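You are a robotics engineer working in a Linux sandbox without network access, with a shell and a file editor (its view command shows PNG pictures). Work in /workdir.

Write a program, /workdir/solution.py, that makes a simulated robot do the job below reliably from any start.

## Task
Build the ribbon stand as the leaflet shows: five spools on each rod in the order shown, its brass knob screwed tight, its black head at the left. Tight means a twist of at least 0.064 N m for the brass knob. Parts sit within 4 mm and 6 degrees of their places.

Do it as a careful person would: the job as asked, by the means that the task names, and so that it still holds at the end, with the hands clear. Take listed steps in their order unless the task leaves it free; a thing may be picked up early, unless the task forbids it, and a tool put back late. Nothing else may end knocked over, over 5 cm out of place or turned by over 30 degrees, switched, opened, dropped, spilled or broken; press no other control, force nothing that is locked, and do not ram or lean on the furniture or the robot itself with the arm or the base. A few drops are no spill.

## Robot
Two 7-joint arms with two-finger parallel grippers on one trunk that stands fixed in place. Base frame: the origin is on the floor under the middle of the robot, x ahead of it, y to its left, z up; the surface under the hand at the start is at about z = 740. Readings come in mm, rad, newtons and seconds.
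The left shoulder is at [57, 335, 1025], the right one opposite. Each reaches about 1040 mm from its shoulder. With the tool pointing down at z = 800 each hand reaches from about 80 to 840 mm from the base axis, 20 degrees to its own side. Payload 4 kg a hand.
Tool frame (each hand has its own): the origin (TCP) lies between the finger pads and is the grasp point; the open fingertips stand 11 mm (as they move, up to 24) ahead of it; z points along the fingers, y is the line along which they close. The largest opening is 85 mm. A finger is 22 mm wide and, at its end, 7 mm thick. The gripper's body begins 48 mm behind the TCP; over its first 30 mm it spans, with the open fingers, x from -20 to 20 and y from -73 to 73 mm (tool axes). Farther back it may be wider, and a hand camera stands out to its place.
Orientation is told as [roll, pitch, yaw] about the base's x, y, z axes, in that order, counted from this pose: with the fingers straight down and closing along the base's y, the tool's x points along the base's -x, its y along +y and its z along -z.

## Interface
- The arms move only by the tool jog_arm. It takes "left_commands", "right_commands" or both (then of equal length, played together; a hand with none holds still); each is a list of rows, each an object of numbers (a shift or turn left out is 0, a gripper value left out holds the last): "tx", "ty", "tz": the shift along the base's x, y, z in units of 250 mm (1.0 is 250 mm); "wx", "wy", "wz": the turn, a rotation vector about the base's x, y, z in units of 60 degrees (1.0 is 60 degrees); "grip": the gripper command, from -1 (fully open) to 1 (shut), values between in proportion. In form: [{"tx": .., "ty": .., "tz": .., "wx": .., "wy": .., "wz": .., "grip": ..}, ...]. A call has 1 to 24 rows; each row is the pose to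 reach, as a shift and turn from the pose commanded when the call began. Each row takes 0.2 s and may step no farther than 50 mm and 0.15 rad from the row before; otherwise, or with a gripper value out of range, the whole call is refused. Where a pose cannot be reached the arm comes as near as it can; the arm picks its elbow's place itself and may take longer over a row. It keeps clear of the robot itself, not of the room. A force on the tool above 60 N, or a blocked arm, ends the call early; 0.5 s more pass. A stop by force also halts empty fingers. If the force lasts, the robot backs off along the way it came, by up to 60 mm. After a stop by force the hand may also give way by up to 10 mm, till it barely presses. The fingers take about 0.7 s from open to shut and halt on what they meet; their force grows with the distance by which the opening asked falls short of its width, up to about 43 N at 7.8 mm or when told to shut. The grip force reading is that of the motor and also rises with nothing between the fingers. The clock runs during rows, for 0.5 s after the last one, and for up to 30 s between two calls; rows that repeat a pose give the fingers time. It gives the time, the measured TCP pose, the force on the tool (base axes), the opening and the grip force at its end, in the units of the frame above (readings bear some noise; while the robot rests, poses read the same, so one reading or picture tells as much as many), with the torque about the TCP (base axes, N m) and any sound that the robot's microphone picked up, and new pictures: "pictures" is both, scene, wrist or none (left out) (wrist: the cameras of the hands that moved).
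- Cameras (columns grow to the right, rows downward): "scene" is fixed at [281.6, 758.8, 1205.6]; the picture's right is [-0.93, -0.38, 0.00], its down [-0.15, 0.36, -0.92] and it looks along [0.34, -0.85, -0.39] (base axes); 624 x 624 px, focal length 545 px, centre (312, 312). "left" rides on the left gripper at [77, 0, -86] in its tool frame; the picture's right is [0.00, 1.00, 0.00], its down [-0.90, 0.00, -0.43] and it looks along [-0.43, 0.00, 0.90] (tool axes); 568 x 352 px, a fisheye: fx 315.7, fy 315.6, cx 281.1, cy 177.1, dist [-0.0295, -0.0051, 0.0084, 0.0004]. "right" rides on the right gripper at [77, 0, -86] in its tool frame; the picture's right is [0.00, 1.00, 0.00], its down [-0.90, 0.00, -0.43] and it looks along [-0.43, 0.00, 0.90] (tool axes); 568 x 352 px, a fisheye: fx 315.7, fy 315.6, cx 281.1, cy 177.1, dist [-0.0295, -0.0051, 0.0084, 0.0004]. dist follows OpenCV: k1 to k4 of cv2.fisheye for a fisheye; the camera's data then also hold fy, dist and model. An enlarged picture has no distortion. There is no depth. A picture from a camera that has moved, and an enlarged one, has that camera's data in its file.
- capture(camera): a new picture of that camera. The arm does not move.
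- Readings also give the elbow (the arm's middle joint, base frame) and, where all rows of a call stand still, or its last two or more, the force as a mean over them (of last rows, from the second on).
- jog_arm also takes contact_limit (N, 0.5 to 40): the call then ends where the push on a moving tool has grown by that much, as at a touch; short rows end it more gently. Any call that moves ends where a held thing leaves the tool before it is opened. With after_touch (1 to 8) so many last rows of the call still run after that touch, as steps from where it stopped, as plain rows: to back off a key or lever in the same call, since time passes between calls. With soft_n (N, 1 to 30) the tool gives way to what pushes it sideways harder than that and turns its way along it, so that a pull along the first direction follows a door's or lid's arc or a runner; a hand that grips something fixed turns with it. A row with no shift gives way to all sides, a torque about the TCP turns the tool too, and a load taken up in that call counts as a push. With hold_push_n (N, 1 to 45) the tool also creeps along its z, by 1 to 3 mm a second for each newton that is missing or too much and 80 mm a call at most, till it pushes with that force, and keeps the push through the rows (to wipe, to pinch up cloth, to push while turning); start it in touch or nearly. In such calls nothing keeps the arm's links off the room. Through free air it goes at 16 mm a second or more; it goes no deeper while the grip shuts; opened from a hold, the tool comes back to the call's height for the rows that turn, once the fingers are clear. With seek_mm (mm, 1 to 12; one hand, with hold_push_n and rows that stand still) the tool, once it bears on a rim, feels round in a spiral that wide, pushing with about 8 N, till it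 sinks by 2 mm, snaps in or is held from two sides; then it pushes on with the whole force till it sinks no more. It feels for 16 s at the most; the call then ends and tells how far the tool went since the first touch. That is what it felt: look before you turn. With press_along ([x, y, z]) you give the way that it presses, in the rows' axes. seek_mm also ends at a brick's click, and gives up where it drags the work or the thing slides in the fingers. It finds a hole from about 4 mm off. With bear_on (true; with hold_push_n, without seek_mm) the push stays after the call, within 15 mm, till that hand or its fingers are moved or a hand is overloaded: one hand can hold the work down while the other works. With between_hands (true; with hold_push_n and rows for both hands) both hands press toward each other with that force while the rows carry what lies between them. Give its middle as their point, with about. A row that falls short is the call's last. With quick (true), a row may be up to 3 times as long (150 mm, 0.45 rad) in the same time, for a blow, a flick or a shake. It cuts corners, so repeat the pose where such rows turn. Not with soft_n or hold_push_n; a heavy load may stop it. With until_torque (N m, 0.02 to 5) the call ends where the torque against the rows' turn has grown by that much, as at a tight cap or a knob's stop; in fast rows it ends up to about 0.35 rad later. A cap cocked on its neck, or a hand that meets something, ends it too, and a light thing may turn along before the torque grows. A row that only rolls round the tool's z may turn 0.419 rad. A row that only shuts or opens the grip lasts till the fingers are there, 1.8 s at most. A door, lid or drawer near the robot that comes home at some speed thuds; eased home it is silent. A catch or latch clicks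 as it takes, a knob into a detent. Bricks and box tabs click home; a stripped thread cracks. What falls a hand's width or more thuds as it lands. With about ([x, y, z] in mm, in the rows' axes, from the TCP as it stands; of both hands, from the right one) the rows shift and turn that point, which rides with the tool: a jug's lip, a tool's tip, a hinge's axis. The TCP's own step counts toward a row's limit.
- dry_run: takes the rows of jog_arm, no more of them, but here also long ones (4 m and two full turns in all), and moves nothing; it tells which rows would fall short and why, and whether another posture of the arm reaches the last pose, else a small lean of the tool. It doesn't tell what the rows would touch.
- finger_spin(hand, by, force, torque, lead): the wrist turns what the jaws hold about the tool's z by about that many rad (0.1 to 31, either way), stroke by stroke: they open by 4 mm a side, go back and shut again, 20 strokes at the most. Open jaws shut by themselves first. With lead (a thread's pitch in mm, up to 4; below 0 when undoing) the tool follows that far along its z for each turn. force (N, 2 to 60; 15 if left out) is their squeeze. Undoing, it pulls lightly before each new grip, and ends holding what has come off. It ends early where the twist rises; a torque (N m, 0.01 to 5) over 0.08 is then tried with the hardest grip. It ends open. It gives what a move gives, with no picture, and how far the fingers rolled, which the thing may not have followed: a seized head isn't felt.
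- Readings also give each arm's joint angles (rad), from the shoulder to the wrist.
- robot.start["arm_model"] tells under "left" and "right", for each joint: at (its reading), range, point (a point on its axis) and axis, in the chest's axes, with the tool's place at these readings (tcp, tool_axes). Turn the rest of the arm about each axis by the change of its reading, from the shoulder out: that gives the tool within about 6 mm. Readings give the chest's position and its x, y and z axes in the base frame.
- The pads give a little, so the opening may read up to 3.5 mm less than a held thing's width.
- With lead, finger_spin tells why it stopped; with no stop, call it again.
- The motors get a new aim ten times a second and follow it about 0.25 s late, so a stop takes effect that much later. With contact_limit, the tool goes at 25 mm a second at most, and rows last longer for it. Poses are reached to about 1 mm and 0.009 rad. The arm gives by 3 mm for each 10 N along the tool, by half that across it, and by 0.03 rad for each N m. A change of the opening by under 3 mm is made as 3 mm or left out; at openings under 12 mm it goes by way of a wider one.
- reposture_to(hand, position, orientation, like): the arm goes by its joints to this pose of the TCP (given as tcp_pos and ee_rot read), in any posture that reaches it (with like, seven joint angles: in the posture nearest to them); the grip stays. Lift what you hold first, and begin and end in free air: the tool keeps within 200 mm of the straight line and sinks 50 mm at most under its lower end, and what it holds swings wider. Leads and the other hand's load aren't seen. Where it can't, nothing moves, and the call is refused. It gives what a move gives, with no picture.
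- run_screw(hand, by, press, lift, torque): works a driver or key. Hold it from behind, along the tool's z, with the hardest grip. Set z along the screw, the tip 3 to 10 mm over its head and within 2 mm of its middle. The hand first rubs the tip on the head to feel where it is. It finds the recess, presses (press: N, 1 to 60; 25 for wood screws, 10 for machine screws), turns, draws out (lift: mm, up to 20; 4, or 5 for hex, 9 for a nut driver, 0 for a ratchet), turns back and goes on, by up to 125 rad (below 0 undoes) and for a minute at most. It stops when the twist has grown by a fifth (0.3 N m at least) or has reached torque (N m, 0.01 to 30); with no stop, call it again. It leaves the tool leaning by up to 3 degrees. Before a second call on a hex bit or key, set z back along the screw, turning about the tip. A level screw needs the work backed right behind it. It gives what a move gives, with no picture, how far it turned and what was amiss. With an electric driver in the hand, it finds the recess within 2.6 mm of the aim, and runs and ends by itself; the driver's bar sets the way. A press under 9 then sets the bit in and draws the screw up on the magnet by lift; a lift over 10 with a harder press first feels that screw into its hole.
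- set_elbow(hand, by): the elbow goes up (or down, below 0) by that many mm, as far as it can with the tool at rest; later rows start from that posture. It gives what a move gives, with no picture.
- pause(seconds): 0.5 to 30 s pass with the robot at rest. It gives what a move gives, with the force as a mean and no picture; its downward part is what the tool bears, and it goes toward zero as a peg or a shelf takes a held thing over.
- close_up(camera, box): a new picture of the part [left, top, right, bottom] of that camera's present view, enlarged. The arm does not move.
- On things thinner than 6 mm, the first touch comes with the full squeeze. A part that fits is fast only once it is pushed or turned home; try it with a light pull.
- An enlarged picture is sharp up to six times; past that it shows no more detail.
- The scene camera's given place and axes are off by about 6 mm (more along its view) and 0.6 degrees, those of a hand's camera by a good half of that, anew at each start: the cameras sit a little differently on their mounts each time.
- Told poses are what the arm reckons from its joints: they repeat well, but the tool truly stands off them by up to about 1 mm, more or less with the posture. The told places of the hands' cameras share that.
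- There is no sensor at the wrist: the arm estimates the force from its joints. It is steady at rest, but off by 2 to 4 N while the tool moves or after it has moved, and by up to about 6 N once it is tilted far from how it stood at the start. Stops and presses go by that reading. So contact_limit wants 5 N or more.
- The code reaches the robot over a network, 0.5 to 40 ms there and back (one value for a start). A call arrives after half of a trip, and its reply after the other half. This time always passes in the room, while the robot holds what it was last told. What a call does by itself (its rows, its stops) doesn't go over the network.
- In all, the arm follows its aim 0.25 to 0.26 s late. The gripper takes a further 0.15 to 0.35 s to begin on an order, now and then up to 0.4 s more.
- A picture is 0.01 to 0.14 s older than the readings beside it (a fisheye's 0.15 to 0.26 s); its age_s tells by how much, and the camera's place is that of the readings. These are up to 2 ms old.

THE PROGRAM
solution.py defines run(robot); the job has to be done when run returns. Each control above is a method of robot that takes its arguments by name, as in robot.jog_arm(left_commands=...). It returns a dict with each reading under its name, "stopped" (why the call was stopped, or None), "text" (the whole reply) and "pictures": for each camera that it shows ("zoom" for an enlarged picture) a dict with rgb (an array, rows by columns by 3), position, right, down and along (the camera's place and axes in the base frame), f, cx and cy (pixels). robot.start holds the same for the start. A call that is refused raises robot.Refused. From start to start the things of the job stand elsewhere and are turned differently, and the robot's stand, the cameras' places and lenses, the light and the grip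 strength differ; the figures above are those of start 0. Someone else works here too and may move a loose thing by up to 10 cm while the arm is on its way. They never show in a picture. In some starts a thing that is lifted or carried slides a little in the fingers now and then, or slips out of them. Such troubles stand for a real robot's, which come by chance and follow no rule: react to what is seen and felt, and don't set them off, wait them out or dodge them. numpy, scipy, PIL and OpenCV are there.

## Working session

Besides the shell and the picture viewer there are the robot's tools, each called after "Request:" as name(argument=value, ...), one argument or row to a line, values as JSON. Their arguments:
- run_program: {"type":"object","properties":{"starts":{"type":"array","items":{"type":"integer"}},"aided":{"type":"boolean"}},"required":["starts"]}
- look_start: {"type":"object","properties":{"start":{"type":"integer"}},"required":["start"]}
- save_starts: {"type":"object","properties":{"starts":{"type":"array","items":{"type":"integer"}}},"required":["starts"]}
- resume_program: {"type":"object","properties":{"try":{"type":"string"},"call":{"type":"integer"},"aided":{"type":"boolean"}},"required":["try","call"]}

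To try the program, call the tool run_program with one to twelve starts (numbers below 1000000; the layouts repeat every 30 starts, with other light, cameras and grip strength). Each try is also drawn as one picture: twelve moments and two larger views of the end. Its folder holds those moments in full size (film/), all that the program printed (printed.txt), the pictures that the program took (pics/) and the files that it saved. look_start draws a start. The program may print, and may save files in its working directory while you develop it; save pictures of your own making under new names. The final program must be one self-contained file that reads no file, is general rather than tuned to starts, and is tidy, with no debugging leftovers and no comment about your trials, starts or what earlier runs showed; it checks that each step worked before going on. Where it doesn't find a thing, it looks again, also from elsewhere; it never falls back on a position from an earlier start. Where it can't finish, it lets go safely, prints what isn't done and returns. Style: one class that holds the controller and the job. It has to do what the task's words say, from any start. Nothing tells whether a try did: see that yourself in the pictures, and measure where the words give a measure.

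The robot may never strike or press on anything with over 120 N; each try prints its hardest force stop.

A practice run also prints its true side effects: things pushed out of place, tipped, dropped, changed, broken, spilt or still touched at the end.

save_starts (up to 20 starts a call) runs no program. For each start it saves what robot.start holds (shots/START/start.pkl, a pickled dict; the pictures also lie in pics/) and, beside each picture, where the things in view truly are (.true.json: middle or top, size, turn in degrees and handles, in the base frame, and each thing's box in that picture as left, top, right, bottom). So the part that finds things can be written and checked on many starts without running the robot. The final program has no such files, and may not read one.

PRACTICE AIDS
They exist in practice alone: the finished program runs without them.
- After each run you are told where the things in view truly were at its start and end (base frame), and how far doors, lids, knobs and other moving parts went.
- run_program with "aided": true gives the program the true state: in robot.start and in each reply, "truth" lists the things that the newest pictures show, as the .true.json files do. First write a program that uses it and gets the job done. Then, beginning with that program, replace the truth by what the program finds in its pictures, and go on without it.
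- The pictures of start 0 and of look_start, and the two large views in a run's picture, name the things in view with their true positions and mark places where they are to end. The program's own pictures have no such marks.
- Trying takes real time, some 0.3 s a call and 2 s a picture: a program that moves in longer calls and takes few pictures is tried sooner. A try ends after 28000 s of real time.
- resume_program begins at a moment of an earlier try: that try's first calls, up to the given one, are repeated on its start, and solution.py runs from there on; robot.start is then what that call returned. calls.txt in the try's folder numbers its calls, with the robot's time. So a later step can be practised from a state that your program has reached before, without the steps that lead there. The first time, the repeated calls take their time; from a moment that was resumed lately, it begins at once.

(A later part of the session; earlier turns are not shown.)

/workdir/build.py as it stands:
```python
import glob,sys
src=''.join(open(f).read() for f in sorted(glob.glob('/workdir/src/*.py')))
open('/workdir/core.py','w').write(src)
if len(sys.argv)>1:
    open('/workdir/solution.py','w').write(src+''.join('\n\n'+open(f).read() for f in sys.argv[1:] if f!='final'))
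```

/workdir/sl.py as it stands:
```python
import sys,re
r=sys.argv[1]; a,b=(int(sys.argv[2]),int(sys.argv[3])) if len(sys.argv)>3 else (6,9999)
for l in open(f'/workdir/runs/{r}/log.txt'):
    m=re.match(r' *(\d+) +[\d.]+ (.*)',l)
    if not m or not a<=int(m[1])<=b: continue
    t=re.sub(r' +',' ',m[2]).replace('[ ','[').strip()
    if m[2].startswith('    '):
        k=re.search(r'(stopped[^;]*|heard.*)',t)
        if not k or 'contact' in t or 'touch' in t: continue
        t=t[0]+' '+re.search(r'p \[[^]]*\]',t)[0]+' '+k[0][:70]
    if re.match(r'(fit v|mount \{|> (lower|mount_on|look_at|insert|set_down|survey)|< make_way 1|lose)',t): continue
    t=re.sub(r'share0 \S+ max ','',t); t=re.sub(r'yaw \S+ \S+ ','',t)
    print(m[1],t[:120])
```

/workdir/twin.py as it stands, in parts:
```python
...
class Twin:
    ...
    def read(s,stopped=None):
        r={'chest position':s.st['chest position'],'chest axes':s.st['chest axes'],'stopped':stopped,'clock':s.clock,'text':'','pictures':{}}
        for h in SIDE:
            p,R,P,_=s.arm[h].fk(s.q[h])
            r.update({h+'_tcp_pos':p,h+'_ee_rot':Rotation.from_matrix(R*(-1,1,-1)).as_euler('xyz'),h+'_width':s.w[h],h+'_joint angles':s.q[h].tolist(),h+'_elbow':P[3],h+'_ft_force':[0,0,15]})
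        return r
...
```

```bash
cd /workdir && cat dev.py && cat ev.py && cat t43.py
```

```text
import pickle as _pk, time as _tm, traceback as _tb, json as _js
CAP=2400
class Dev(RibbonStand):
    def __init__(s,robot):
        s.L=open('log.txt','w',buffering=1); s.nv=0; s.calls=0; s.quiet=False; s.t0=_tm.time(); s.depth=0; s.truth=None; s.said=0
        RibbonStand.__init__(s,robot)
    def log(s,*a): print('%4d %6.1f'%(s.calls,s.reading['clock']),*a,file=s.L)
    def obey(s,control,**kw):
        if s.reading['clock']>CAP: raise TimeoutError('cap')
        before={h:s.tool(h) for h in SIDE}
        def wrapped(**k):
            r=control(**k); s.calls+=1; s.reading=r
            for h in SIDE:
                rows=k.get(h+'_commands')
                if rows or k.get('hand')==h:
                    e=''
                    if rows:
                        q=rows[-1]; G=pose(before[h][:3,3]+250*np.array([q.get(c,0) for c in('tx','ty','tz')]),np.radians(60)*np.array([q.get(c,0) for c in('wx','wy','wz')]))@pose(-before[h][:3,3])@before[h]
                        e='n%d err %s %s'%(len(rows),np.round((s.tool(h)-G)[:3,3],1),np.round(1e3*turn_between(G,s.tool(h))).astype(int))
                    s.log('   ',h[0],e,'p',np.round(r[h+'_tcp_pos']).astype(int),'q',np.round(r[h+'_joint angles'],1),'ez',round(r[h+'_elbow'][2]),'F',r[h+'_ft_force'],'Tz',r[h+'_wrist_torque'][2],'w',r[h+'_width'],
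                      ' | '.join(l for l in r['text'].split('\n') if l.strip() and 'joints allow' not in l and not l.startswith(('left_','right_','chest','clock','picture','pics')))[:260])
            if r.get('truth'): s.truth=r['truth']
            return r
        RibbonStand.obey(s,wrapped,**kw)
    def view(s,hand):
        v=RibbonStand.view(s,hand); v.n=s.nv; s.nv+=1; v.truth=s.reading.get('truth')
        p=dict(s.reading['pictures'][hand]); p['rgb']=cv2.imencode('.png',p['rgb'])[1]
        _pk.dump(dict(pic=p,hand=hand,tool=v.tool,w=s.opening(hand),mount=s.mount,mat=s.mat,things=s.things,held=s.held,fixtures=s.fixtures,truth=v.truth,call=s.calls),open('v%03d.pkl'%v.n,'wb'))
        return v
    def fit(s,views,form,T,slack,others=(),frame=None):
        R,sh=RibbonStand.fit(s,views,form,T,slack,others,frame)
        if not s.quiet:
            s.log('  fit v%d'%views[0].n,'edges',len(form.edges),'share',round(sh,2),'d',np.round((R-T)[:3,3],1),np.round(1e3*turn_between(T,R)).astype(int),'z',round(R[2,3]-TABLE,1))
        return R,sh
    def against_truth(s,thing,view):
        if not view.truth or thing.T is None: return ''
        c=apply(thing.T,dict(base=(0,0,-9),panel=(0,0,53.5),rod=(0,0,76),spool=(0,0,11),knob=(0,0,14))[thing.kind])
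        key=dict(base='stand base',panel='panel',rod='rod',knob='knob').get(thing.kind,thing.name+' ribbon')
        ts=[t for t in view.truth if key in t['name']]
        if ts:
            t=min(ts,key=lambda t:length(c-t['centre'])); return 'TRUTH %s yaw %.1f %s tilt %.1f %s'%(np.round(c-t['centre'],1),np.degrees(heading(thing.T[:3,0])),t['yaw'],np.degrees(np.arccos(np.clip(thing.T[2,2],-1,1))),t.get('tilt'))
        return ''
    def spied(s,name,*a):
        old,s.quiet=s.quiet,True; s.shares=shares=[]; fit=s.fit
        def spy(*a,**k):
            r=fit(*a,**k); shares.append(np.nan_to_num(r[1])); return r
        s.fit=spy
        try: return getattr(RibbonStand,name)(s,*a)
        finally: s.quiet=old; del s.fit
    def confirm(s,thing,view):
        T0=thing.T
        try: s.spied('confirm',thing,view)
        finally: s.log('  confirm v%d'%view.n,thing.name,'+%d'%len(thing.parts),'share0 %.2f max %.2f'%(s.shares[0],max(s.shares)),'' if thing.T is None else np.round((thing.T-T0)[:3,3],1),s.against_truth(thing,view))
    def refit(s,view):
        T0=s.held.T; r=s.spied('refit',view); d=s.held.T@inverse(T0)
        s.log('  refit v%d'%view.n,s.held.thing.name,round(r,1),'share0 %.2f max %.2f'%(s.shares[0],max(s.shares)),np.round(d[:3,3],1),np.round(1e3*turn_between(pose(),d)).astype(int),s.against_truth(s.held.thing,view)); return r
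    def lose(s,thing,*g):
        s.log('  lose',thing.name,np.round(thing.T[:3,3])); RibbonStand.lose(s,thing,*g)
def _quiet(name):
    def f(s,*a,**k):
        old,s.quiet=s.quiet,True; known=[t for t in s.things if t.T is not None]
        try: return getattr(RibbonStand,name)(s,*a,**k)
        finally:
            s.quiet=old
            if name=='detect': s.log('detect',[(t.name,None if t.T is None else np.round(t.T[:3,3]).astype(int).tolist(),None if t.T is None else round(float(t.T[2,2]),1)) for t in s.things if not any(t is k for k in known)])
            elif name=='calibrate': s.log('mount',{h:(np.round(M[:3,3],1),np.round(1e3*Rotation.from_matrix(M[:3,:3]).as_rotvec(),1)) for h,M in s.mount.items()})
    setattr(Dev,name,f)
for _n in('calibrate','detect','review'): _quiet(_n)
def _traced(name):
    def f(s,*a,**k):
        def d(x):
            if hasattr(x,'kind'): return x.name
            if isinstance(x,list): return ','.join(map(d,x))
            if hasattr(x,'grip') and hasattr(x,'cost'): return '%s %s cost %.2f tilt %d'%(x.thing.name,x.hand,x.cost,round(np.degrees(np.arccos(-x.grip.tool[2,2]))))
            return str(x) if isinstance(x,(str,int,float,tuple)) else '.'
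        s.log('>',name,*map(d,a))
        try: r=getattr(RibbonStand,name)(s,*a,**k)
        except RibbonStand.Setback as e:
            if not hasattr(e,'told'): e.told=1; s.log('SETBACK',e); s.said+=1; s.said<6 and print(s.calls,e)
            raise
        if isinstance(r,(float,bool,np.bool_)): s.log('<',name,round(float(r),1))
        return r
    if hasattr(RibbonStand,name): setattr(Dev,name,f)
for _n in 'mount_on tighten take lower start_afresh make_way set_down square_up insert choose_rod wind knob_height look_at survey release stand_up'.split(): _traced(_n)
def run(robot):
    s=Dev(robot)
    try: s.build()
    except Exception as e:
        s.log(_tb.format_exc()); print('EXC',repr(e))
    s.log('END real',round(_tm.time()-s.t0)); print('calls',s.calls,'clock',s.reading['clock'])
"""ev.py RUN...: end state of each try from the truth in its last views (aided runs), in the base's frame."""
import sys,glob,pickle,re,numpy as np
from core import *
np.set_printoptions(precision=1,suppress=True,linewidth=200)
E=[];M=[]
for r in sys.argv[1:]:
  for d in sorted(glob.glob('runs/%s_*'%r)):
    log=open(d+'/log.txt').read().split('\n'); out=d[5:]
    for (rod,(y,z),cols) in ROWS:
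        L=[k for k,l in enumerate(log) if re.search(r'confirm v\d+ %s \+6.*tilt (8|9)\d'%rod,l)]
        if not L: continue
        n=int(re.search(r'v(\d+)',log[L[-1]]).group(1)); tr=pickle.load(open(d+'/v%03d.pkl'%n,'rb'))['truth']
        b=[t for t in tr if 'base' in t['name']][0]; B=yawed(*b['centre'][:2],758,np.radians(b['yaw'])); I=inverse(B)
        def dev(key,p):
            c=[apply(I,t['centre'])-p for t in tr if key in t['name']]
            return min(c,key=length) if c else np.full(3,np.nan)
        e=dev('rod',(-9.5,y,z-0.5)); sp=np.array([dev(c+' rib',(22.5*(k-2),y,z-0.5)) for k,c in enumerate(cols)])
        g=lambda l:np.array(re.search(r'TRUTH \[(.*?)\]',l).group(1).split(),float)
        rf=[l for l in log[:L[-1]] if 'refit' in l and rod in l][-1]; cf=[l for l in log[:L[-1]] if 'confirm' in l and ' base ' in l][-1]
        try: a,c,f=(g(l)@B[:3,0] for l in (rf,cf,log[L[-1]]))
        except Exception: a=c=f=np.nan
        E.append((e[0],a,c,f)); M.append(np.nanmax(length(sp)))
        out+=' | e %4.1f sp %s max %.1f est rod %4.1f base %4.1f after %4.1f'%(e[0],sp[:,0],M[-1],a,c,f)
    print(out)
E=np.array(E); print(np.nanmean(E,0),np.nanstd(E,0),np.nanstd(E[:,1]-E[:,2]),np.nanstd(E[:,0]+E[:,1]-E[:,2]),np.sort(M)[-8:])
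import sys,glob,re,numpy as np
for r in sys.argv[1:]:
  for d in sorted(glob.glob('runs/%s_*'%r)):
    log=open(d+'/log.txt').read().split('\n'); out=d[5:]
    for rod in ('front rod','rear rod'):
        y=[float(m.group(1)) for l in log for m in [re.search(r'confirm v\d+ %s \+6 .*TRUTH \[.*?\] yaw \S+ (\S+) tilt 0.0 0'%rod,l)] if m]
        out+=' | '+' '.join('%3d'%((a-b+20)%360-20) for a,b in zip(y,y[1:]))
    print(out)
```

```bash
cd /workdir && cp -r src src_v9 && python3 build.py dev.py && python3 -c "import ast;ast.parse(open('solution.py').read())" && tail -5 solution.py
```

```text
    s=Dev(robot)
    try: s.build()
    except Exception as e:
        s.log(_tb.format_exc()); print('EXC',repr(e))
    s.log('END real',round(_tm.time()-s.t0)); print('calls',s.calls,'clock',s.reading['clock'])
```

Request:
run_program(
  starts=[192,185,199,180,181,184,186,188,189,191,193,198],
  aided=true,
)

```text
start 192: the program ran to its end; ended at 1013 s after 428 calls; force stops 0; side effects: none; picture: runs/049_start192/film.png
truly, at the start (base frame, mm): stand base middle [570.0, 7.0, 749.0], turned -157.0 degrees; side panel middle [632.0, 243.0, 815.0], turned -81.0 degrees; side panel middle [642.0, 183.0, 815.0], turned -81.0 degrees; spool rod middle [428.0, 186.0, 816.0], turned 99.0 degrees; red ribbon spool middle [620.0, -270.0, 751.0], turned -90.0 degrees; orange ribbon spool middle [697.0, -196.0, 751.0], turned 103.0 degrees; yellow ribbon spool middle [405.0, -270.0, 751.0], turned 63.0 degrees; green ribbon spool middle [594.0, -172.0, 751.0], turned 50.0 degrees; teal ribbon spool middle [415.0, -408.0, 751.0], turned 121.0 degrees; spool rod middle [412.0, 248.0, 816.0], turned -163.0 degrees; black ribbon spool middle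 [495.0, -283.0, 751.0], turned 136.0 degrees; blue ribbon spool middle [400.0, -112.0, 751.0], turned -87.0 degrees; purple ribbon spool middle [661.0, 363.0, 751.0], turned -175.0 degrees; pink ribbon spool middle [549.0, -456.0, 751.0], turned -179.0 degrees; white ribbon spool middle [745.0, -308.0, 751.0], turned 84.0 degrees; brass knob middle [480.0, 304.0, 754.0], turned 7.0 degrees
truly, at the end (base frame, mm): stand base middle [570.0, 7.0, 749.0], turned -157.0 degrees; side panel middle [509.0, -19.0, 810.0], turned -157.0 degrees; side panel middle [632.0, 34.0, 810.0], turned -157.0 degrees; spool rod middle [564.0, 49.0, 808.0], turned 113.0 degrees; red ribbon spool middle [598.0, 64.0, 807.0], turned -67.0 degrees; orange ribbon spool middle [578.0, 55.0, 807.0], turned -67.0 degrees; yellow ribbon spool middle [554.0, 44.0, 806.0], turned -67.0 degrees; green ribbon spool middle [533.0, 36.0, 806.0], turned 113.0 degrees; teal ribbon spool middle [513.0, 27.0, 806.0], turned -67.0 degrees; spool rod middle [596.0, -25.0, 862.0], turned 113.0 degrees; black ribbon spool middle [630.0, -11.0, 861.0], turned -67.0 degrees; blue ribbon spool middle [610.0, -19.0, 860.0], turned 113.0 degrees; purple ribbon spool middle [585.0, -29.0, 860.0], turned -67.0 degrees; pink ribbon spool middle [565.0, -38.0, 860.0], turned -67.0 degrees; white ribbon spool middle [544.0, -47.0, 860.0], turned -66.0 degrees; brass knob middle [521.0, -57.0, 862.0], turned 113.0 degrees
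245 the black spool doesn't go down the rod
calls 428 clock 1012.5

start 185: the program ran to its end; ended at 918 s after 368 calls; force stops 0; side effects: none; picture: runs/049_start185/film.png
truly, at the start (base frame, mm): stand base middle [630.0, -1.0, 749.0], turned 5.0 degrees; side panel middle [777.0, 251.0, 815.0], turned -85.0 degrees; side panel middle [782.0, 191.0, 815.0], turned -85.0 degrees; spool rod middle [458.0, 200.0, 816.0], turned 144.0 degrees; red ribbon spool middle [739.0, -283.0, 751.0], turned -78.0 degrees; orange ribbon spool middle [754.0, -143.0, 751.0], turned -128.0 degrees; yellow ribbon spool middle [481.0, -251.0, 751.0], turned 169.0 degrees; green ribbon spool middle [601.0, -143.0, 751.0], turned -111.0 degrees; teal ribbon spool middle [477.0, -401.0, 751.0], turned 114.0 degrees; spool rod middle [665.0, 141.0, 816.0], turned 119.0 degrees; black ribbon spool middle [625.0, -231.0, 751.0], turned -99.0 degrees; blue ribbon spool middle [457.0, -55.0, 751.0], turned 15.0 degrees; purple ribbon spool middle [714.0, 365.0, 751.0], turned -122.0 degrees; pink ribbon spool middle [639.0, -344.0, 751.0], turned -110.0 degrees; white ribbon spool middle [601.0, -473.0, 751.0], turned 161.0 degrees; brass knob middle [559.0, 371.0, 754.0], turned -175.0 degrees
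truly, at the end (base frame, mm): stand base middle [630.0, -1.0, 749.0], turned 5.0 degrees; side panel middle [563.0, -7.0, 810.0], turned 5.0 degrees; side panel middle [697.0, 5.0, 810.0], turned 5.0 degrees; spool rod middle [616.0, 38.0, 862.0], turned 95.0 degrees; red ribbon spool middle [587.0, -45.0, 807.0], turned 95.0 degrees; orange ribbon spool middle [609.0, -43.0, 807.0], turned 95.0 degrees; yellow ribbon spool middle [635.0, -41.0, 807.0], turned -85.0 degrees; green ribbon spool middle [658.0, -39.0, 807.0], turned 95.0 degrees; teal ribbon spool middle [680.0, -38.0, 807.0], turned 95.0 degrees; spool rod middle [624.0, -42.0, 808.0], turned 95.0 degrees; black ribbon spool middle [580.0, 34.0, 861.0], turned 95.0 degrees; blue ribbon spool middle [602.0, 36.0, 861.0], turned 95.0 degrees; purple ribbon spool middle [628.0, 39.0, 861.0], turned 95.0 degrees; pink ribbon spool middle [650.0, 40.0, 861.0], turned -85.0 degrees; white ribbon spool middle [672.0, 42.0, 860.0], turned 95.0 degrees; brass knob middle [697.0, 45.0, 862.0], turned -85.0 degrees
calls 368 clock 917.8

start 199: the program ran to its end; ended at 944 s after 383 calls; force stops 0; side effects: none; picture: runs/049_start199/film.png
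truly, at the start (base frame, mm): stand base middle [704.0, -108.0, 749.0], turned 177.0 degrees; side panel middle [751.0, 134.0, 815.0], turned -113.0 degrees; side panel middle [727.0, 79.0, 815.0], turned -113.0 degrees; spool rod middle [610.0, 77.0, 816.0], turned -80.0 degrees; red ribbon spool middle [880.0, -403.0, 751.0], turned 70.0 degrees; orange ribbon spool middle [786.0, -258.0, 751.0], turned 176.0 degrees; yellow ribbon spool middle [514.0, -396.0, 751.0], turned -92.0 degrees; green ribbon spool middle [654.0, -272.0, 751.0], turned -78.0 degrees; teal ribbon spool middle [509.0, -540.0, 751.0], turned -100.0 degrees; spool rod middle [632.0, 259.0, 816.0], turned 96.0 degrees; black ribbon spool middle [773.0, -341.0, 751.0], turned -72.0 degrees; blue ribbon spool middle [533.0, -290.0, 751.0], turned -14.0 degrees; purple ribbon spool middle [753.0, 247.0, 751.0], turned 92.0 degrees; pink ribbon spool middle [584.0, -451.0, 751.0], turned -180.0 degrees; white ribbon spool middle [703.0, -499.0, 751.0], turned -154.0 degrees; brass knob middle [486.0, 300.0, 754.0], turned 156.0 degrees
truly, at the end (base frame, mm): stand base middle [673.0, -109.0, 749.0], turned -143.0 degrees; side panel middle [727.0, -68.0, 810.0], turned -143.0 degrees; side panel middle [620.0, -149.0, 810.0], turned -143.0 degrees; spool rod middle [656.0, -71.0, 808.0], turned -53.0 degrees; red ribbon spool middle [685.0, -49.0, 807.0], turned 127.0 degrees; orange ribbon spool middle [668.0, -62.0, 807.0], turned 127.0 degrees; yellow ribbon spool middle [647.0, -78.0, 807.0], turned -56.0 degrees; green ribbon spool middle [629.0, -91.0, 806.0], turned 121.0 degrees; teal ribbon spool middle [611.0, -105.0, 806.0], turned -52.0 degrees; spool rod middle [705.0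, -135.0, 862.0], turned 127.0 degrees; black ribbon spool middle [735.0, -113.0, 861.0], turned -53.0 degrees; blue ribbon spool middle [716.0, -127.0, 861.0], turned -53.0 degrees; purple ribbon spool middle [698.0, -141.0, 860.0], turned -53.0 degrees; pink ribbon spool middle [680.0, -155.0, 860.0], turned -53.0 degrees; white ribbon spool middle [662.0, -168.0, 860.0], turned -53.0 degrees; brass knob middle [640.0, -185.0, 862.0], turned -53.0 degrees
81 the yellow spool doesn't go down the rod
calls 383 clock 943.8

start 180: the program ran to its end; ended at 993 s after 401 calls; force stops 0; side effects: none; picture: runs/049_start180/film.png
truly, at the start (base frame, mm): stand base middle [716.0, -28.0, 749.0], turned -80.0 degrees; side panel middle [685.0, 185.0, 815.0], turned -97.0 degrees; side panel middle [677.0, 125.0, 815.0], turned -97.0 degrees; spool rod middle [535.0, 53.0, 816.0], turned -79.0 degrees; red ribbon spool middle [717.0, -296.0, 751.0], turned 94.0 degrees; orange ribbon spool middle [770.0, -183.0, 751.0], turned -104.0 degrees; yellow ribbon spool middle [540.0, -334.0, 751.0], turned -88.0 degrees; green ribbon spool middle [571.0, -127.0, 751.0], turned -73.0 degrees; teal ribbon spool middle [496.0, -418.0, 751.0], turned 79.0 degrees; spool rod middle [487.0, 131.0, 816.0], turned -101.0 degrees; black ribbon spool middle [586.0, -246.0, 751.0], turned -65.0 degrees; blue ribbon spool middle [478.0, -185.0, 751.0], turned -131.0 degrees; purple ribbon spool middle [756.0, 323.0, 751.0], turned -103.0 degrees; pink ribbon spool middle [638.0, -352.0, 751.0], turned 89.0 degrees; white ribbon spool middle [732.0, -388.0, 751.0], turned -37.0 degrees; brass knob middle [577.0, 198.0, 754.0], turned 92.0 degrees
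truly, at the end (base frame, mm): stand base middle [715.0, -28.0, 749.0], turned -80.0 degrees; side panel middle [727.0, -94.0, 810.0], turned -80.0 degrees; side panel middle [703.0, 38.0, 810.0], turned -80.0 degrees; spool rod middle [674.0, -26.0, 808.0], turned 11.0 degrees; red ribbon spool middle [667.0, 11.0, 807.0], turned -169.0 degrees; orange ribbon spool middle [671.0, -11.0, 807.0], turned 11.0 degrees; yellow ribbon spool middle [676.0, -37.0, 807.0], turned -169.0 degrees; green ribbon spool middle [680.0, -59.0, 807.0], turned -169.0 degrees; teal ribbon spool middle [684.0, -81.0, 807.0], turned 11.0 degrees; black ribbon spool middle [747.0, 24.0, 861.0], turned 10.0 degrees; blue ribbon spool middle [751.0, 3.0, 861.0], turned -169.0 degrees; purple ribbon spool middle [755.0, -23.0, 860.0], turned 11.0 degrees; pink ribbon spool middle [759.0, -45.0, 860.0], turned -170.0 degrees; white ribbon spool middle [764.0, -67.0, 860.0], turned -169.0 degrees; brass knob middle [688.0, -105.0, 808.0], turned 11.0 degrees; brass knob middle [768.0, -92.0, 862.0], turned -170.0 degrees
204 the black isn't where it was
218 the black slipped out of the fingers
calls 401 clock 993.4

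start 181: the program ran to its end; ended at 953 s after 392 calls; force stops 0; side effects: none; picture: runs/049_start181/film.png
truly, at the start (base frame, mm): stand base middle [597.0, -13.0, 749.0], turned 89.0 degrees; side panel middle [759.0, 90.0, 815.0], turned -85.0 degrees; side panel middle [764.0, 30.0, 815.0], turned -85.0 degrees; spool rod middle [464.0, 165.0, 816.0], turned -88.0 degrees; red ribbon spool middle [782.0, -305.0, 751.0], turned 141.0 degrees; orange ribbon spool middle [738.0, -168.0, 751.0], turned 129.0 degrees; yellow ribbon spool middle [554.0, -243.0, 751.0], turned -179.0 degrees; green ribbon spool middle [751.0, -54.0, 751.0], turned 160.0 degrees; teal ribbon spool middle [536.0, -389.0, 751.0], turned 79.0 degrees; spool rod middle [646.0, 217.0, 816.0], turned -30.0 degrees; black ribbon spool middle [667.0, -304.0, 751.0], turned -62.0 degrees; blue ribbon spool middle [464.0, -67.0, 751.0], turned 163.0 degrees; purple ribbon spool middle [764.0, 260.0, 751.0], turned 5.0 degrees; pink ribbon spool middle [597.0, -476.0, 751.0], turned -167.0 degrees; white ribbon spool middle [734.0, -441.0, 751.0], turned -31.0 degrees; brass knob middle [565.0, 183.0, 754.0], turned 122.0 degrees
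truly, at the end (base frame, mm): stand base middle [536.0, 29.0, 749.0], turned 149.0 degrees; side panel middle [479.0, 63.0, 810.0], turned 149.0 degrees; side panel middle [594.0, -5.0, 810.0], turned 149.0 degrees; spool rod middle [566.0, 59.0, 808.0], turned 59.0 degrees; red ribbon spool middle [597.0, 40.0, 807.0], turned 59.0 degrees; orange ribbon spool middle [579.0, 51.0, 807.0], turned -121.0 degrees; yellow ribbon spool middle [556.0, 65.0, 807.0], turned 59.0 degrees; green ribbon spool middle [536.0, 76.0, 807.0], turned 59.0 degrees; teal ribbon spool middle [518.0, 88.0, 807.0], turned 59.0 degrees; spool rod middle [525.0, -11.0, 862.0], turned 59.0 degrees; black ribbon spool middle [557.0, -30.0, 861.0], turned 59.0 degrees; blue ribbon spool middle [538.0, -18.0, 861.0], turned -121.0 degrees; purple ribbon spool middle [515.0, -5.0, 860.0], turned -121.0 degrees; pink ribbon spool middle [496.0, 7.0, 860.0], turned -121.0 degrees; white ribbon spool middle [477.0, 18.0, 860.0], turned -121.0 degrees; brass knob middle [456.0, 31.0, 862.0], turned -121.0 degrees
calls 392 clock 953.4

start 184: the program ran to its end; ended at 1023 s after 421 calls; force stops 0; side effects: none; picture: runs/049_start184/film.png
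truly, at the start (base frame, mm): stand base middle [595.0, 8.0, 749.0], turned 148.0 degrees; side panel middle [712.0, 268.0, 815.0], turned -94.0 degrees; side panel middle [708.0, 208.0, 815.0], turned -94.0 degrees; spool rod middle [513.0, 206.0, 816.0], turned 71.0 degrees; red ribbon spool middle [673.0, -309.0, 751.0], turned -40.0 degrees; orange ribbon spool middle [717.0, -202.0, 751.0], turned -68.0 degrees; yellow ribbon spool middle [403.0, -236.0, 751.0], turned -162.0 degrees; green ribbon spool middle [572.0, -183.0, 751.0], turned 176.0 degrees; teal ribbon spool middle [473.0, -363.0, 751.0], turned 30.0 degrees; spool rod middle [588.0, 217.0, 816.0], turned -67.0 degrees; black ribbon spool middle [533.0, -260.0, 751.0], turned -99.0 degrees; blue ribbon spool middle [418.0, -131.0, 751.0], turned -59.0 degrees; purple ribbon spool middle [869.0, 243.0, 751.0], turned 163.0 degrees; pink ribbon spool middle [554.0, -365.0, 751.0], turned 3.0 degrees; white ribbon spool middle [673.0, -420.0, 751.0], turned 5.0 degrees; brass knob middle [451.0, 375.0, 754.0], turned -8.0 degrees
truly, at the end (base frame, mm): stand base middle [595.0, 7.0, 749.0], turned 148.0 degrees; side panel middle [538.0, 42.0, 810.0], turned 148.0 degrees; side panel middle [652.0, -28.0, 810.0], turned 148.0 degrees; spool rod middle [583.0, -32.0, 862.0], turned 58.0 degrees; red ribbon spool middle [656.0, 16.0, 807.0], turned 58.0 degrees; orange ribbon spool middle [637.0, 28.0, 806.0], turned -123.0 degrees; yellow ribbon spool middle [615.0, 42.0, 806.0], turned -123.0 degrees; green ribbon spool middle [596.0, 53.0, 806.0], turned -121.0 degrees; teal ribbon spool middle [578.0, 65.0, 806.0], turned 58.0 degrees; spool rod middle [625.0, 35.0, 808.0], turned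 58.0 degrees; black ribbon spool middle [614.0, -51.0, 861.0], turned 58.0 degrees; blue ribbon spool middle [595.0, -39.0, 861.0], turned 58.0 degrees; purple ribbon spool middle [573.0, -25.0, 861.0], turned -123.0 degrees; pink ribbon spool middle [554.0, -14.0, 861.0], turned 58.0 degrees; white ribbon spool middle [535.0, -2.0, 861.0], turned 59.0 degrees; brass knob middle [514.0, 11.0, 862.0], turned -122.0 degrees
287 the knob isn't where it was
calls 421 clock 1023.1

start 186: the program ran to its end; ended at 933 s after 382 calls; force stops 0; side effects: none; picture: runs/049_start186/film.png
truly, at the start (base frame, mm): stand base middle [646.0, 1.0, 749.0], turned 169.0 degrees; side panel middle [723.0, 226.0, 815.0], turned -89.0 degrees; side panel middle [725.0, 166.0, 815.0], turned -89.0 degrees; spool rod middle [470.0, 9.0, 816.0], turned 46.0 degrees; red ribbon spool middle [756.0, -151.0, 751.0], turned -53.0 degrees; orange ribbon spool middle [668.0, -144.0, 751.0], turned -84.0 degrees; yellow ribbon spool middle [439.0, -190.0, 751.0], turned -158.0 degrees; green ribbon spool middle [550.0, -167.0, 751.0], turned -64.0 degrees; teal ribbon spool middle [480.0, -281.0, 751.0], turned 30.0 degrees; spool rod middle [443.0, 132.0, 816.0], turned -19.0 degrees; black ribbon spool middle [682.0, -279.0, 751.0], turned -85.0 degrees; blue ribbon spool middle [461.0, -105.0, 751.0], turned 176.0 degrees; purple ribbon spool middle [693.0, 314.0, 751.0], turned -4.0 degrees; pink ribbon spool middle [503.0, -372.0, 751.0], turned -86.0 degrees; white ribbon spool middle [662.0, -403.0, 751.0], turned -90.0 degrees; brass knob middle [485.0, 191.0, 754.0], turned -120.0 degrees
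truly, at the end (base frame, mm): stand base middle [646.0, 1.0, 749.0], turned 169.0 degrees; side panel middle [580.0, 14.0, 810.0], turned 169.0 degrees; side panel middle [712.0, -12.0, 810.0], turned 169.0 degrees; spool rod middle [663.0, 38.0, 808.0], turned 79.0 degrees; red ribbon spool middle [699.0, 31.0, 807.0], turned -101.0 degrees; orange ribbon spool middle [677.0, 35.0, 807.0], turned -100.0 degrees; yellow ribbon spool middle [652.0, 40.0, 806.0], turned -101.0 degrees; green ribbon spool middle [630.0, 44.0, 806.0], turned -101.0 degrees; teal ribbon spool middle [608.0, 49.0, 806.0], turned 78.0 degrees; spool rod middle [647.0, -40.0, 862.0], turned -101.0 degrees; black ribbon spool middle [683.0, -47.0, 861.0], turned 79.0 degrees; blue ribbon spool middle [662.0, -42.0, 861.0], turned 79.0 degrees; purple ribbon spool middle [636.0, -37.0, 860.0], turned -101.0 degrees; pink ribbon spool middle [614.0, -33.0, 860.0], turned 79.0 degrees; white ribbon spool middle [592.0, -29.0, 860.0], turned -102.0 degrees; brass knob middle [568.0, -24.0, 862.0], turned 79.0 degrees
29 the panel's tabs don't go into their slots
calls 382 clock 933.0

start 188: the program ran to its end; ended at 1013 s after 405 calls; force stops 0; side effects: none; picture: runs/049_start188/film.png
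truly, at the start (base frame, mm): stand base middle [537.0, -83.0, 749.0], turned 76.0 degrees; side panel middle [739.0, 115.0, 815.0], turned -83.0 degrees; side panel middle [746.0, 55.0, 815.0], turned -83.0 degrees; spool rod middle [501.0, 79.0, 816.0], turned 121.0 degrees; red ribbon spool middle [722.0, -405.0, 751.0], turned -67.0 degrees; orange ribbon spool middle [679.0, -279.0, 751.0], turned 63.0 degrees; yellow ribbon spool middle [414.0, -398.0, 751.0], turned -141.0 degrees; green ribbon spool middle [593.0, -254.0, 751.0], turned -20.0 degrees; teal ribbon spool middle [472.0, -493.0, 751.0], turned -73.0 degrees; spool rod middle [569.0, 137.0, 816.0], turned 89.0 degrees; black ribbon spool middle [536.0, -390.0, 751.0], turned -163.0 degrees; blue ribbon spool middle [469.0, -273.0, 751.0], turned 146.0 degrees; purple ribbon spool middle [707.0, 211.0, 751.0], turned -85.0 degrees; pink ribbon spool middle [582.0, -494.0, 751.0], turned -160.0 degrees; white ribbon spool middle [808.0, -384.0, 751.0], turned 14.0 degrees; brass knob middle [563.0, 265.0, 754.0], turned -169.0 degrees
truly, at the end (base frame, mm): stand base middle [537.0, -83.0, 749.0], turned 76.0 degrees; side panel middle [553.0, -18.0, 810.0], turned 76.0 degrees; side panel middle [521.0, -148.0, 810.0], turned 76.0 degrees; spool rod middle [496.0, -83.0, 862.0], turned 166.0 degrees; red ribbon spool middle [564.0, -137.0, 807.0], turned -14.0 degrees; orange ribbon spool middle [570.0, -116.0, 807.0], turned 166.0 degrees; yellow ribbon spool middle [575.0, -94.0, 807.0], turned 166.0 degrees; green ribbon spool middle [582.0, -69.0, 807.0], turned -14.0 degrees; teal ribbon spool middle [587.0, -47.0, 807.0], turned 166.0 degrees; spool rod middle [573.0, -101.0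, 808.0], turned 166.0 degrees; black ribbon spool middle [487.0, -118.0, 861.0], turned -14.0 degrees; blue ribbon spool middle [493.0, -97.0, 861.0], turned 166.0 degrees; purple ribbon spool middle [499.0, -71.0, 860.0], turned -14.0 degrees; pink ribbon spool middle [505.0, -50.0, 860.0], turned 166.0 degrees; white ribbon spool middle [510.0, -28.0, 860.0], turned -14.0 degrees; brass knob middle [593.0, -23.0, 808.0], turned -14.0 degrees
calls 405 clock 1013.3

start 189: the program ran to its end; ended at 951 s after 380 calls; force stops 0; side effects: none; picture: runs/049_start189/film.png
truly, at the start (base frame, mm): stand base middle [532.0, 19.0, 749.0], turned -6.0 degrees; side panel middle [582.0, 220.0, 815.0], turned -76.0 degrees; side panel middle [596.0, 162.0, 815.0], turned -76.0 degrees; spool rod middle [435.0, 147.0, 816.0], turned 74.0 degrees; red ribbon spool middle [766.0, -334.0, 751.0], turned 128.0 degrees; orange ribbon spool middle [625.0, -184.0, 751.0], turned -50.0 degrees; yellow ribbon spool middle [367.0, -200.0, 751.0], turned 153.0 degrees; green ribbon spool middle [536.0, -144.0, 751.0], turned -90.0 degrees; teal ribbon spool middle [382.0, -357.0, 751.0], turned -62.0 degrees; spool rod middle [393.0, 236.0, 816.0], turned -127.0 degrees; black ribbon spool middle [475.0, -277.0, 751.0], turned -75.0 degrees; blue ribbon spool middle [452.0, -127.0, 751.0], turned -76.0 degrees; purple ribbon spool middle [570.0, 417.0, 751.0], turned -129.0 degrees; pink ribbon spool middle [522.0, -359.0, 751.0], turned -78.0 degrees; white ribbon spool middle [623.0, -283.0, 751.0], turned -86.0 degrees; brass knob middle [401.0, 349.0, 754.0], turned -145.0 degrees
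truly, at the end (base frame, mm): stand base middle [532.0, 19.0, 749.0], turned -6.0 degrees; side panel middle [599.0, 12.0, 810.0], turned -6.0 degrees; side panel middle [466.0, 25.0, 810.0], turned -6.0 degrees; spool rod middle [518.0, -20.0, 808.0], turned -96.0 degrees; red ribbon spool middle [482.0, -17.0, 807.0], turned -96.0 degrees; orange ribbon spool middle [504.0, -19.0, 807.0], turned -95.0 degrees; yellow ribbon spool middle [530.0, -21.0, 807.0], turned -96.0 degrees; green ribbon spool middle [552.0, -24.0, 807.0], turned -96.0 degrees; teal ribbon spool middle [574.0, -26.0, 807.0], turned 84.0 degrees; spool rod middle [526.0, 60.0, 862.0], turned -96.0 degrees; black ribbon spool middle [489.0, 64.0, 861.0], turned -98.0 degrees; blue ribbon spool middle [511.0, 61.0, 861.0], turned 84.0 degrees; purple ribbon spool middle [538.0, 59.0, 860.0], turned -96.0 degrees; pink ribbon spool middle [560.0, 57.0, 860.0], turned -96.0 degrees; white ribbon spool middle [582.0, 54.0, 860.0], turned -96.0 degrees; brass knob middle [607.0, 52.0, 862.0], turned -96.0 degrees
238 the purple isn't where it was
calls 380 clock 950.5

start 191: the program ran to its end; ended at 871 s after 356 calls; force stops 0; side effects: none; picture: runs/049_start191/film.png
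truly, at the start (base frame, mm): stand base middle [603.0, 2.0, 749.0], turned -4.0 degrees; side panel middle [707.0, 233.0, 815.0], turned -79.0 degrees; side panel middle [718.0, 174.0, 815.0], turned -79.0 degrees; spool rod middle [579.0, 159.0, 816.0], turned -44.0 degrees; red ribbon spool middle [744.0, -278.0, 751.0], turned 2.0 degrees; orange ribbon spool middle [794.0, -43.0, 751.0], turned -150.0 degrees; yellow ribbon spool middle [540.0, -235.0, 751.0], turned 9.0 degrees; green ribbon spool middle [724.0, -136.0, 751.0], turned -36.0 degrees; teal ribbon spool middle [455.0, -342.0, 751.0], turned -110.0 degrees; spool rod middle [534.0, 242.0, 816.0], turned 6.0 degrees; black ribbon spool middle [659.0, -253.0, 751.0], turned -86.0 degrees; blue ribbon spool middle [604.0, -154.0, 751.0], turned -13.0 degrees; purple ribbon spool middle [701.0, 354.0, 751.0], turned 27.0 degrees; pink ribbon spool middle [663.0, -402.0, 751.0], turned -94.0 degrees; white ribbon spool middle [826.0, -385.0, 751.0], turned 27.0 degrees; brass knob middle [608.0, 355.0, 754.0], turned -166.0 degrees
truly, at the end (base frame, mm): stand base middle [603.0, 2.0, 749.0], turned -4.0 degrees; side panel middle [536.0, 6.0, 810.0], turned -4.0 degrees; side panel middle [670.0, -2.0, 810.0], turned -4.0 degrees; spool rod middle [596.0, 43.0, 862.0], turned -94.0 degrees; red ribbon spool middle [554.0, -35.0, 807.0], turned -93.0 degrees; orange ribbon spool middle [576.0, -36.0, 806.0], turned 87.0 degrees; yellow ribbon spool middle [603.0, -38.0, 806.0], turned -94.0 degrees; green ribbon spool middle [625.0, -39.0, 806.0], turned -93.0 degrees; teal ribbon spool middle [647.0, -40.0, 806.0], turned 87.0 degrees; spool rod middle [591.0, -37.0, 808.0], turned -93.0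 degrees; black ribbon spool middle [560.0, 45.0, 861.0], turned -94.0 degrees; blue ribbon spool middle [582.0, 44.0, 861.0], turned 86.0 degrees; purple ribbon spool middle [608.0, 42.0, 861.0], turned -94.0 degrees; pink ribbon spool middle [630.0, 40.0, 861.0], turned -94.0 degrees; white ribbon spool middle [652.0, 39.0, 861.0], turned -94.0 degrees; brass knob middle [672.0, -42.0, 808.0], turned -93.0 degrees
73 the yellow spool doesn't go down the rod
calls 356 clock 870.6

start 193: the program ran to its end; ended at 905 s after 358 calls; force stops 0; side effects: none; picture: runs/049_start193/film.png
truly, at the start (base frame, mm): stand base middle [611.0, -96.0, 749.0], turned -168.0 degrees; side panel middle [698.0, 239.0, 815.0], turned -116.0 degrees; side panel middle [672.0, 185.0, 815.0], turned -116.0 degrees; spool rod middle [563.0, 78.0, 816.0], turned -55.0 degrees; red ribbon spool middle [780.0, -347.0, 751.0], turned -100.0 degrees; orange ribbon spool middle [715.0, -251.0, 751.0], turned -80.0 degrees; yellow ribbon spool middle [478.0, -398.0, 751.0], turned 88.0 degrees; green ribbon spool middle [618.0, -239.0, 751.0], turned -96.0 degrees; teal ribbon spool middle [476.0, -500.0, 751.0], turned 29.0 degrees; spool rod middle [634.0, 44.0, 816.0], turned 118.0 degrees; black ribbon spool middle [619.0, -361.0, 751.0], turned -116.0 degrees; blue ribbon spool middle [524.0, -250.0, 751.0], turned 104.0 degrees; purple ribbon spool middle [711.0, 354.0, 751.0], turned 23.0 degrees; pink ribbon spool middle [583.0, -467.0, 751.0], turned -135.0 degrees; white ribbon spool middle [764.0, -462.0, 751.0], turned -107.0 degrees; brass knob middle [530.0, 184.0, 754.0], turned 63.0 degrees
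truly, at the end (base frame, mm): stand base middle [611.0, -96.0, 749.0], turned -169.0 degrees; side panel middle [677.0, -83.0, 810.0], turned -169.0 degrees; side panel middle [545.0, -109.0, 810.0], turned -169.0 degrees; spool rod middle [612.0, -55.0, 808.0], turned 101.0 degrees; red ribbon spool middle [648.0, -48.0, 807.0], turned -79.0 degrees; orange ribbon spool middle [627.0, -52.0, 807.0], turned -79.0 degrees; yellow ribbon spool middle [601.0, -57.0, 806.0], turned 101.0 degrees; green ribbon spool middle [579.0, -61.0, 806.0], turned -79.0 degrees; teal ribbon spool middle [557.0, -66.0, 806.0], turned -79.0 degrees; spool rod middle [629.0, -133.0, 862.0], turned -79.0 degrees; black ribbon spool middle [665.0, -126.0, 861.0], turned -79.0 degrees; blue ribbon spool middle [640.0, -131.0, 861.0], turned 101.0 degrees; purple ribbon spool middle [617.0, -135.0, 860.0], turned -79.0 degrees; pink ribbon spool middle [595.0, -140.0, 860.0], turned -79.0 degrees; white ribbon spool middle [574.0, -144.0, 860.0], turned 101.0 degrees; brass knob middle [549.0, -149.0, 862.0], turned 101.0 degrees
calls 358 clock 905.2

start 198: the program ran to its end; ended at 1256 s after 469 calls; force stops 0; side effects: none; picture: runs/049_start198/film.png
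truly, at the start (base frame, mm): stand base middle [524.0, -115.0, 749.0], turned 22.0 degrees; side panel middle [737.0, 53.0, 815.0], turned -86.0 degrees; side panel middle [741.0, -7.0, 815.0], turned -86.0 degrees; spool rod middle [537.0, 132.0, 816.0], turned -72.0 degrees; red ribbon spool middle [686.0, -390.0, 751.0], turned 81.0 degrees; orange ribbon spool middle [721.0, -194.0, 751.0], turned -3.0 degrees; yellow ribbon spool middle [456.0, -386.0, 751.0], turned -82.0 degrees; green ribbon spool middle [583.0, -270.0, 751.0], turned -105.0 degrees; teal ribbon spool middle [540.0, -550.0, 751.0], turned 15.0 degrees; spool rod middle [505.0, 206.0, 816.0], turned 167.0 degrees; black ribbon spool middle [673.0, -308.0, 751.0], turned -108.0 degrees; blue ribbon spool middle [449.0, -283.0, 751.0], turned 0.0 degrees; purple ribbon spool middle [671.0, 275.0, 751.0], turned -170.0 degrees; pink ribbon spool middle [543.0, -422.0, 751.0], turned 141.0 degrees; white ribbon spool middle [800.0, -424.0, 751.0], turned 134.0 degrees; brass knob middle [600.0, 206.0, 754.0], turned 65.0 degrees
truly, at the end (base frame, mm): stand base middle [524.0, -115.0, 749.0], turned 22.0 degrees; side panel middle [587.0, -90.0, 810.0], turned 22.0 degrees; side panel middle [462.0, -139.0, 810.0], turned 22.0 degrees; spool rod middle [530.0, -156.0, 808.0], turned 112.0 degrees; red ribbon spool middle [496.0, -169.0, 807.0], turned -69.0 degrees; orange ribbon spool middle [516.0, -161.0, 807.0], turned -68.0 degrees; yellow ribbon spool middle [541.0, -151.0, 807.0], turned -69.0 degrees; green ribbon spool middle [561.0, -143.0, 806.0], turned 112.0 degrees; teal ribbon spool middle [582.0, -135.0, 806.0], turned 112.0 degrees; spool rod middle [545.0, 130.0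, 816.0], turned 95.0 degrees; black ribbon spool middle [544.0, 130.0, 779.0], turned -95.0 degrees; blue ribbon spool middle [544.0, 131.0, 801.0], turned -10.0 degrees; purple ribbon spool middle [545.0, 131.0, 823.0], turned 18.0 degrees; pink ribbon spool middle [545.0, 131.0, 845.0], turned 164.0 degrees; white ribbon spool middle [545.0, 131.0, 867.0], turned -167.0 degrees; brass knob middle [605.0, -126.0, 808.0], turned -69.0 degrees
296 the knob doesn't sit on the rear rod
306 the rear rod isn't where it was
334 the rear rod is nowhere to be seen
353 the rear rod is nowhere to be seen
372 the rear rod is nowhere to be seen
Stopped, as the rear rod is nowhere to be seen. Not done: starting the knob on the rear rod, tightening the knob on the rear rod, laying the rear rod into its notches.
calls 469 clock 1255.7
```

```bash
cd /workdir && python3 t43.py 049 && python3 ev.py 049 && python3 sl.py 049_start198 280 345 | cut -c1-260
```

```text
049_start180 |   0   1   2   1   1   1   2 188 293   0 |   0   1   2   1   2   1   2 194 295   0
049_start181 |   0   2   1   2   1   2   2 196 292   0 |   0   3   2   2   2   1   3 193 294   0
049_start184 |   0   2   2   3   3   4   2 190 298   0 |   0   4   3   2   2   3   3 186 297   0
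049_start185 |   0   3   3   3   3   4   3 177 298   0 |   0   2   3   2   0   3   1 193 297   0
049_start186 |   0   2   1   3   1   3   2 187 293   0 |   0   2   1   1   1   1   1 178 291   0
049_start188 |   0   2   3   3   3   3   2 187 296   0 |   0   3   2   3   3   2   3  39 286   0   0 297 297 295 292   0
049_start189 |   0   3   2   1   1   1   2 191 294   0 |   0   2   2   1   1   2   0 192 299   0
049_start191 |   0   3   1   2   2   1   2 191 299   0 |   0   2   2   3   1   1   3 194 293   0
049_start192 |   0   1   1   1   1   1   1 136 298   0 |   0   2  -1   1   2   1  -1 197 297   0
049_start193 |   0   1   2   2   1   1   1 194 298   0 |   0   1   2   1   1   1   2 191 296   0
049_start198 |   0   3   3   2   2   3   2 178 292   0 | 
049_start199 |   0   2   1   1   3   1   1 196 297   0 |   0   3   1   1   1   1   1 179 292   0
049_start180 | e  0.4 sp [-1.7 -1.9  2.1  2.   1.8] max 2.3 est rod  1.4 base  0.6 after  0.4 | e  0.3 sp [-0.7 -1.8  2.   1.9  1.9] max 3.5 est rod  1.1 base  0.7 after  0.8
049_start181 | e -0.8 sp [-1.6 -3.   1.4  1.7  0.8] max 3.3 est rod  0.4 base -1.0 after  0.3 | e -1.7 sp [-3.4 -3.4  0.5  0.5 -0.1] max 3.8 est rod  0.0 base -1.1 after  0.1
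049_start184 | e -1.1 sp [-2.  -2.   1.6  1.   0.2] max 2.8 est rod -0.7 base -1.1 after -0.2 | e -1.0 sp [-1.8 -1.9  1.7  1.1  1.1] max 2.6 est rod  0.5 base  0.0 after  1.3
049_start185 | e -0.1 sp [-1.7 -2.1  1.5  2.1  1.6] max 2.3 est rod -1.3 base -0.8 after -0.9 | e -1.0 sp [-1.8 -2.2  1.5  1.   0.6] max 2.7 est rod  0.1 base -0.7 after  0.1
049_start186 | e -0.1 sp [-1.3 -1.4  1.6  1.4  1.5] max 2.6 est rod -0.3 base -0.5 after  0.2 | e  0.7 sp [-0.5 -1.4  2.6  2.4  2.3] max 3.7 est rod  0.6 base  0.7 after  0.6
049_start188 | e  0.7 sp [-0.9 -1.5 -1.5  2.   2. ] max 2.3 est rod -1.0 base -0.2 after -0.6 | e -0.4 sp [-1.1 -1.7  2.5  1.8  1.8] max 3.5 est rod  0.2 base -0.2 after  1.0
049_start189 | e -0.3 sp [-1.  -1.4  2.2  1.9  1.5] max 2.4 est rod  0.2 base -0.5 after  0.4 | e -0.8 sp [-2.5 -2.8  1.8  1.4  1.1] max 3.2 est rod -0.4 base -1.0 after  0.4
049_start191 | e  0.2 sp [-1.3 -1.8  2.8  2.3  1.8] max 3.4 est rod  1.1 base  0.3 after  0.6 | e -0.3 sp [-0.9 -1.4  2.2  1.8  1.3] max 2.7 est rod  1.2 base  0.4 after  1.9
049_start192 | e -1.4 sp [-2.7 -3.2  0.3  0.2 -0.3] max 3.4 est rod  1.3 base -0.3 after  0.8 | e -1.9 sp [-3.2 -4.2  0.3 -0.3  0. ] max 4.9 est rod  0.1 base -1.8 after  0.6
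049_start193 | e  0.7 sp [-0.5 -1.6  2.4  2.2  2.3] max 3.1 est rod  0.5 base  0.2 after  0.6 | e -1.1 sp [-2.3  0.7  1.6  1.6  0.5] max 3.0 est rod  0.6 base  0.4 after  1.9
049_start198 | e -0.3 sp [-1.2 -2.1  2.3  1.3  1.3] max 2.5 est rod -0.3 base -0.0 after  0.3
049_start199 | e  0.2 sp [-0.7 -1.8  2.1  1.8  2.1] max 2.9 est rod  0.9 base  0.2 after  1.4 | e -0.4 sp [-2.1 -1.  -0.7 -0.4 -0.7] max 2.7 est rod  1.2 base  0.6 after  1.4
[-0.4  0.3 -0.2  0.6] [0.7 0.7 0.7 0.7] 0.6186296345331952 0.6001249938230687 [3.3 3.4 3.4 3.5 3.5 3.7 3.8 4.9]
280 confirm v65 knob +0 0.91 [0.3 1.2 0. ] TRUTH [-100.5 403.1 -54. ] tilt 0.0 90
288 refit v66 knob 10.6 0.91 [0.2 0.2 10.6] [0 0 0] TRUTH [-49.1 249.7 106. ] tilt 0.2 90
289 refit v67 knob 0.2 0.91 [0.1 0.1 -0.2] [0 -1 0] TRUTH [-49.5 249.5 117.9] tilt 0.2 90
289 confirm v67 rear rod +5 0.53 [0.4 -0.1 0. ] TRUTH [2. -0.4 0. ] tilt 0.0 0
292 l p [539 159 926] stopped in row 3 (left hand): the force on the tool changed by as much
292 < lower 3.1
292 > wind 8
294 < wind 6.0
296 confirm v68 knob +0 0.68 [4.4 -22.8 0. ] TRUTH [-60.6 262.9 94. ] tilt 0.0 90
296 SETBACK the knob doesn't sit on the rear rod
296 > take knob left cost 0.78 tilt 0
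299 confirm v69 knob +0 0.79 [-0.7 1.1 0. ] TRUTH [-61.4 264. 94. ] tilt 0.0 90
306 refit v70 knob 1.8 0.88 [-1.2 0.5 1.3] [0 -44 0] TRUTH [-47.7 247.5 115.6] tilt 2.7 90
306 confirm v70 rear rod +5 0.13
306 SETBACK the rear rod isn't where it was
315 detect [('rear rod', None, None)]
318 refit v74 knob 0.7 0.96 [-0.1 -0.7 -0.2] [0 -2 0] TRUTH [-61.6 263.9 135.2] tilt 0.2 90
321 < lower 0.5
323 confirm v75 knob +0 0.80 [1.5 -8.5 0. ] TRUTH [-59.9 255.5 94. ] tilt 0.0 90
329 detect [('rear rod', None, None)]
334 detect [('rear rod', None, None)]
334 SETBACK the rear rod is nowhere to be seen
342 detect [('rear rod', None, None)]
```

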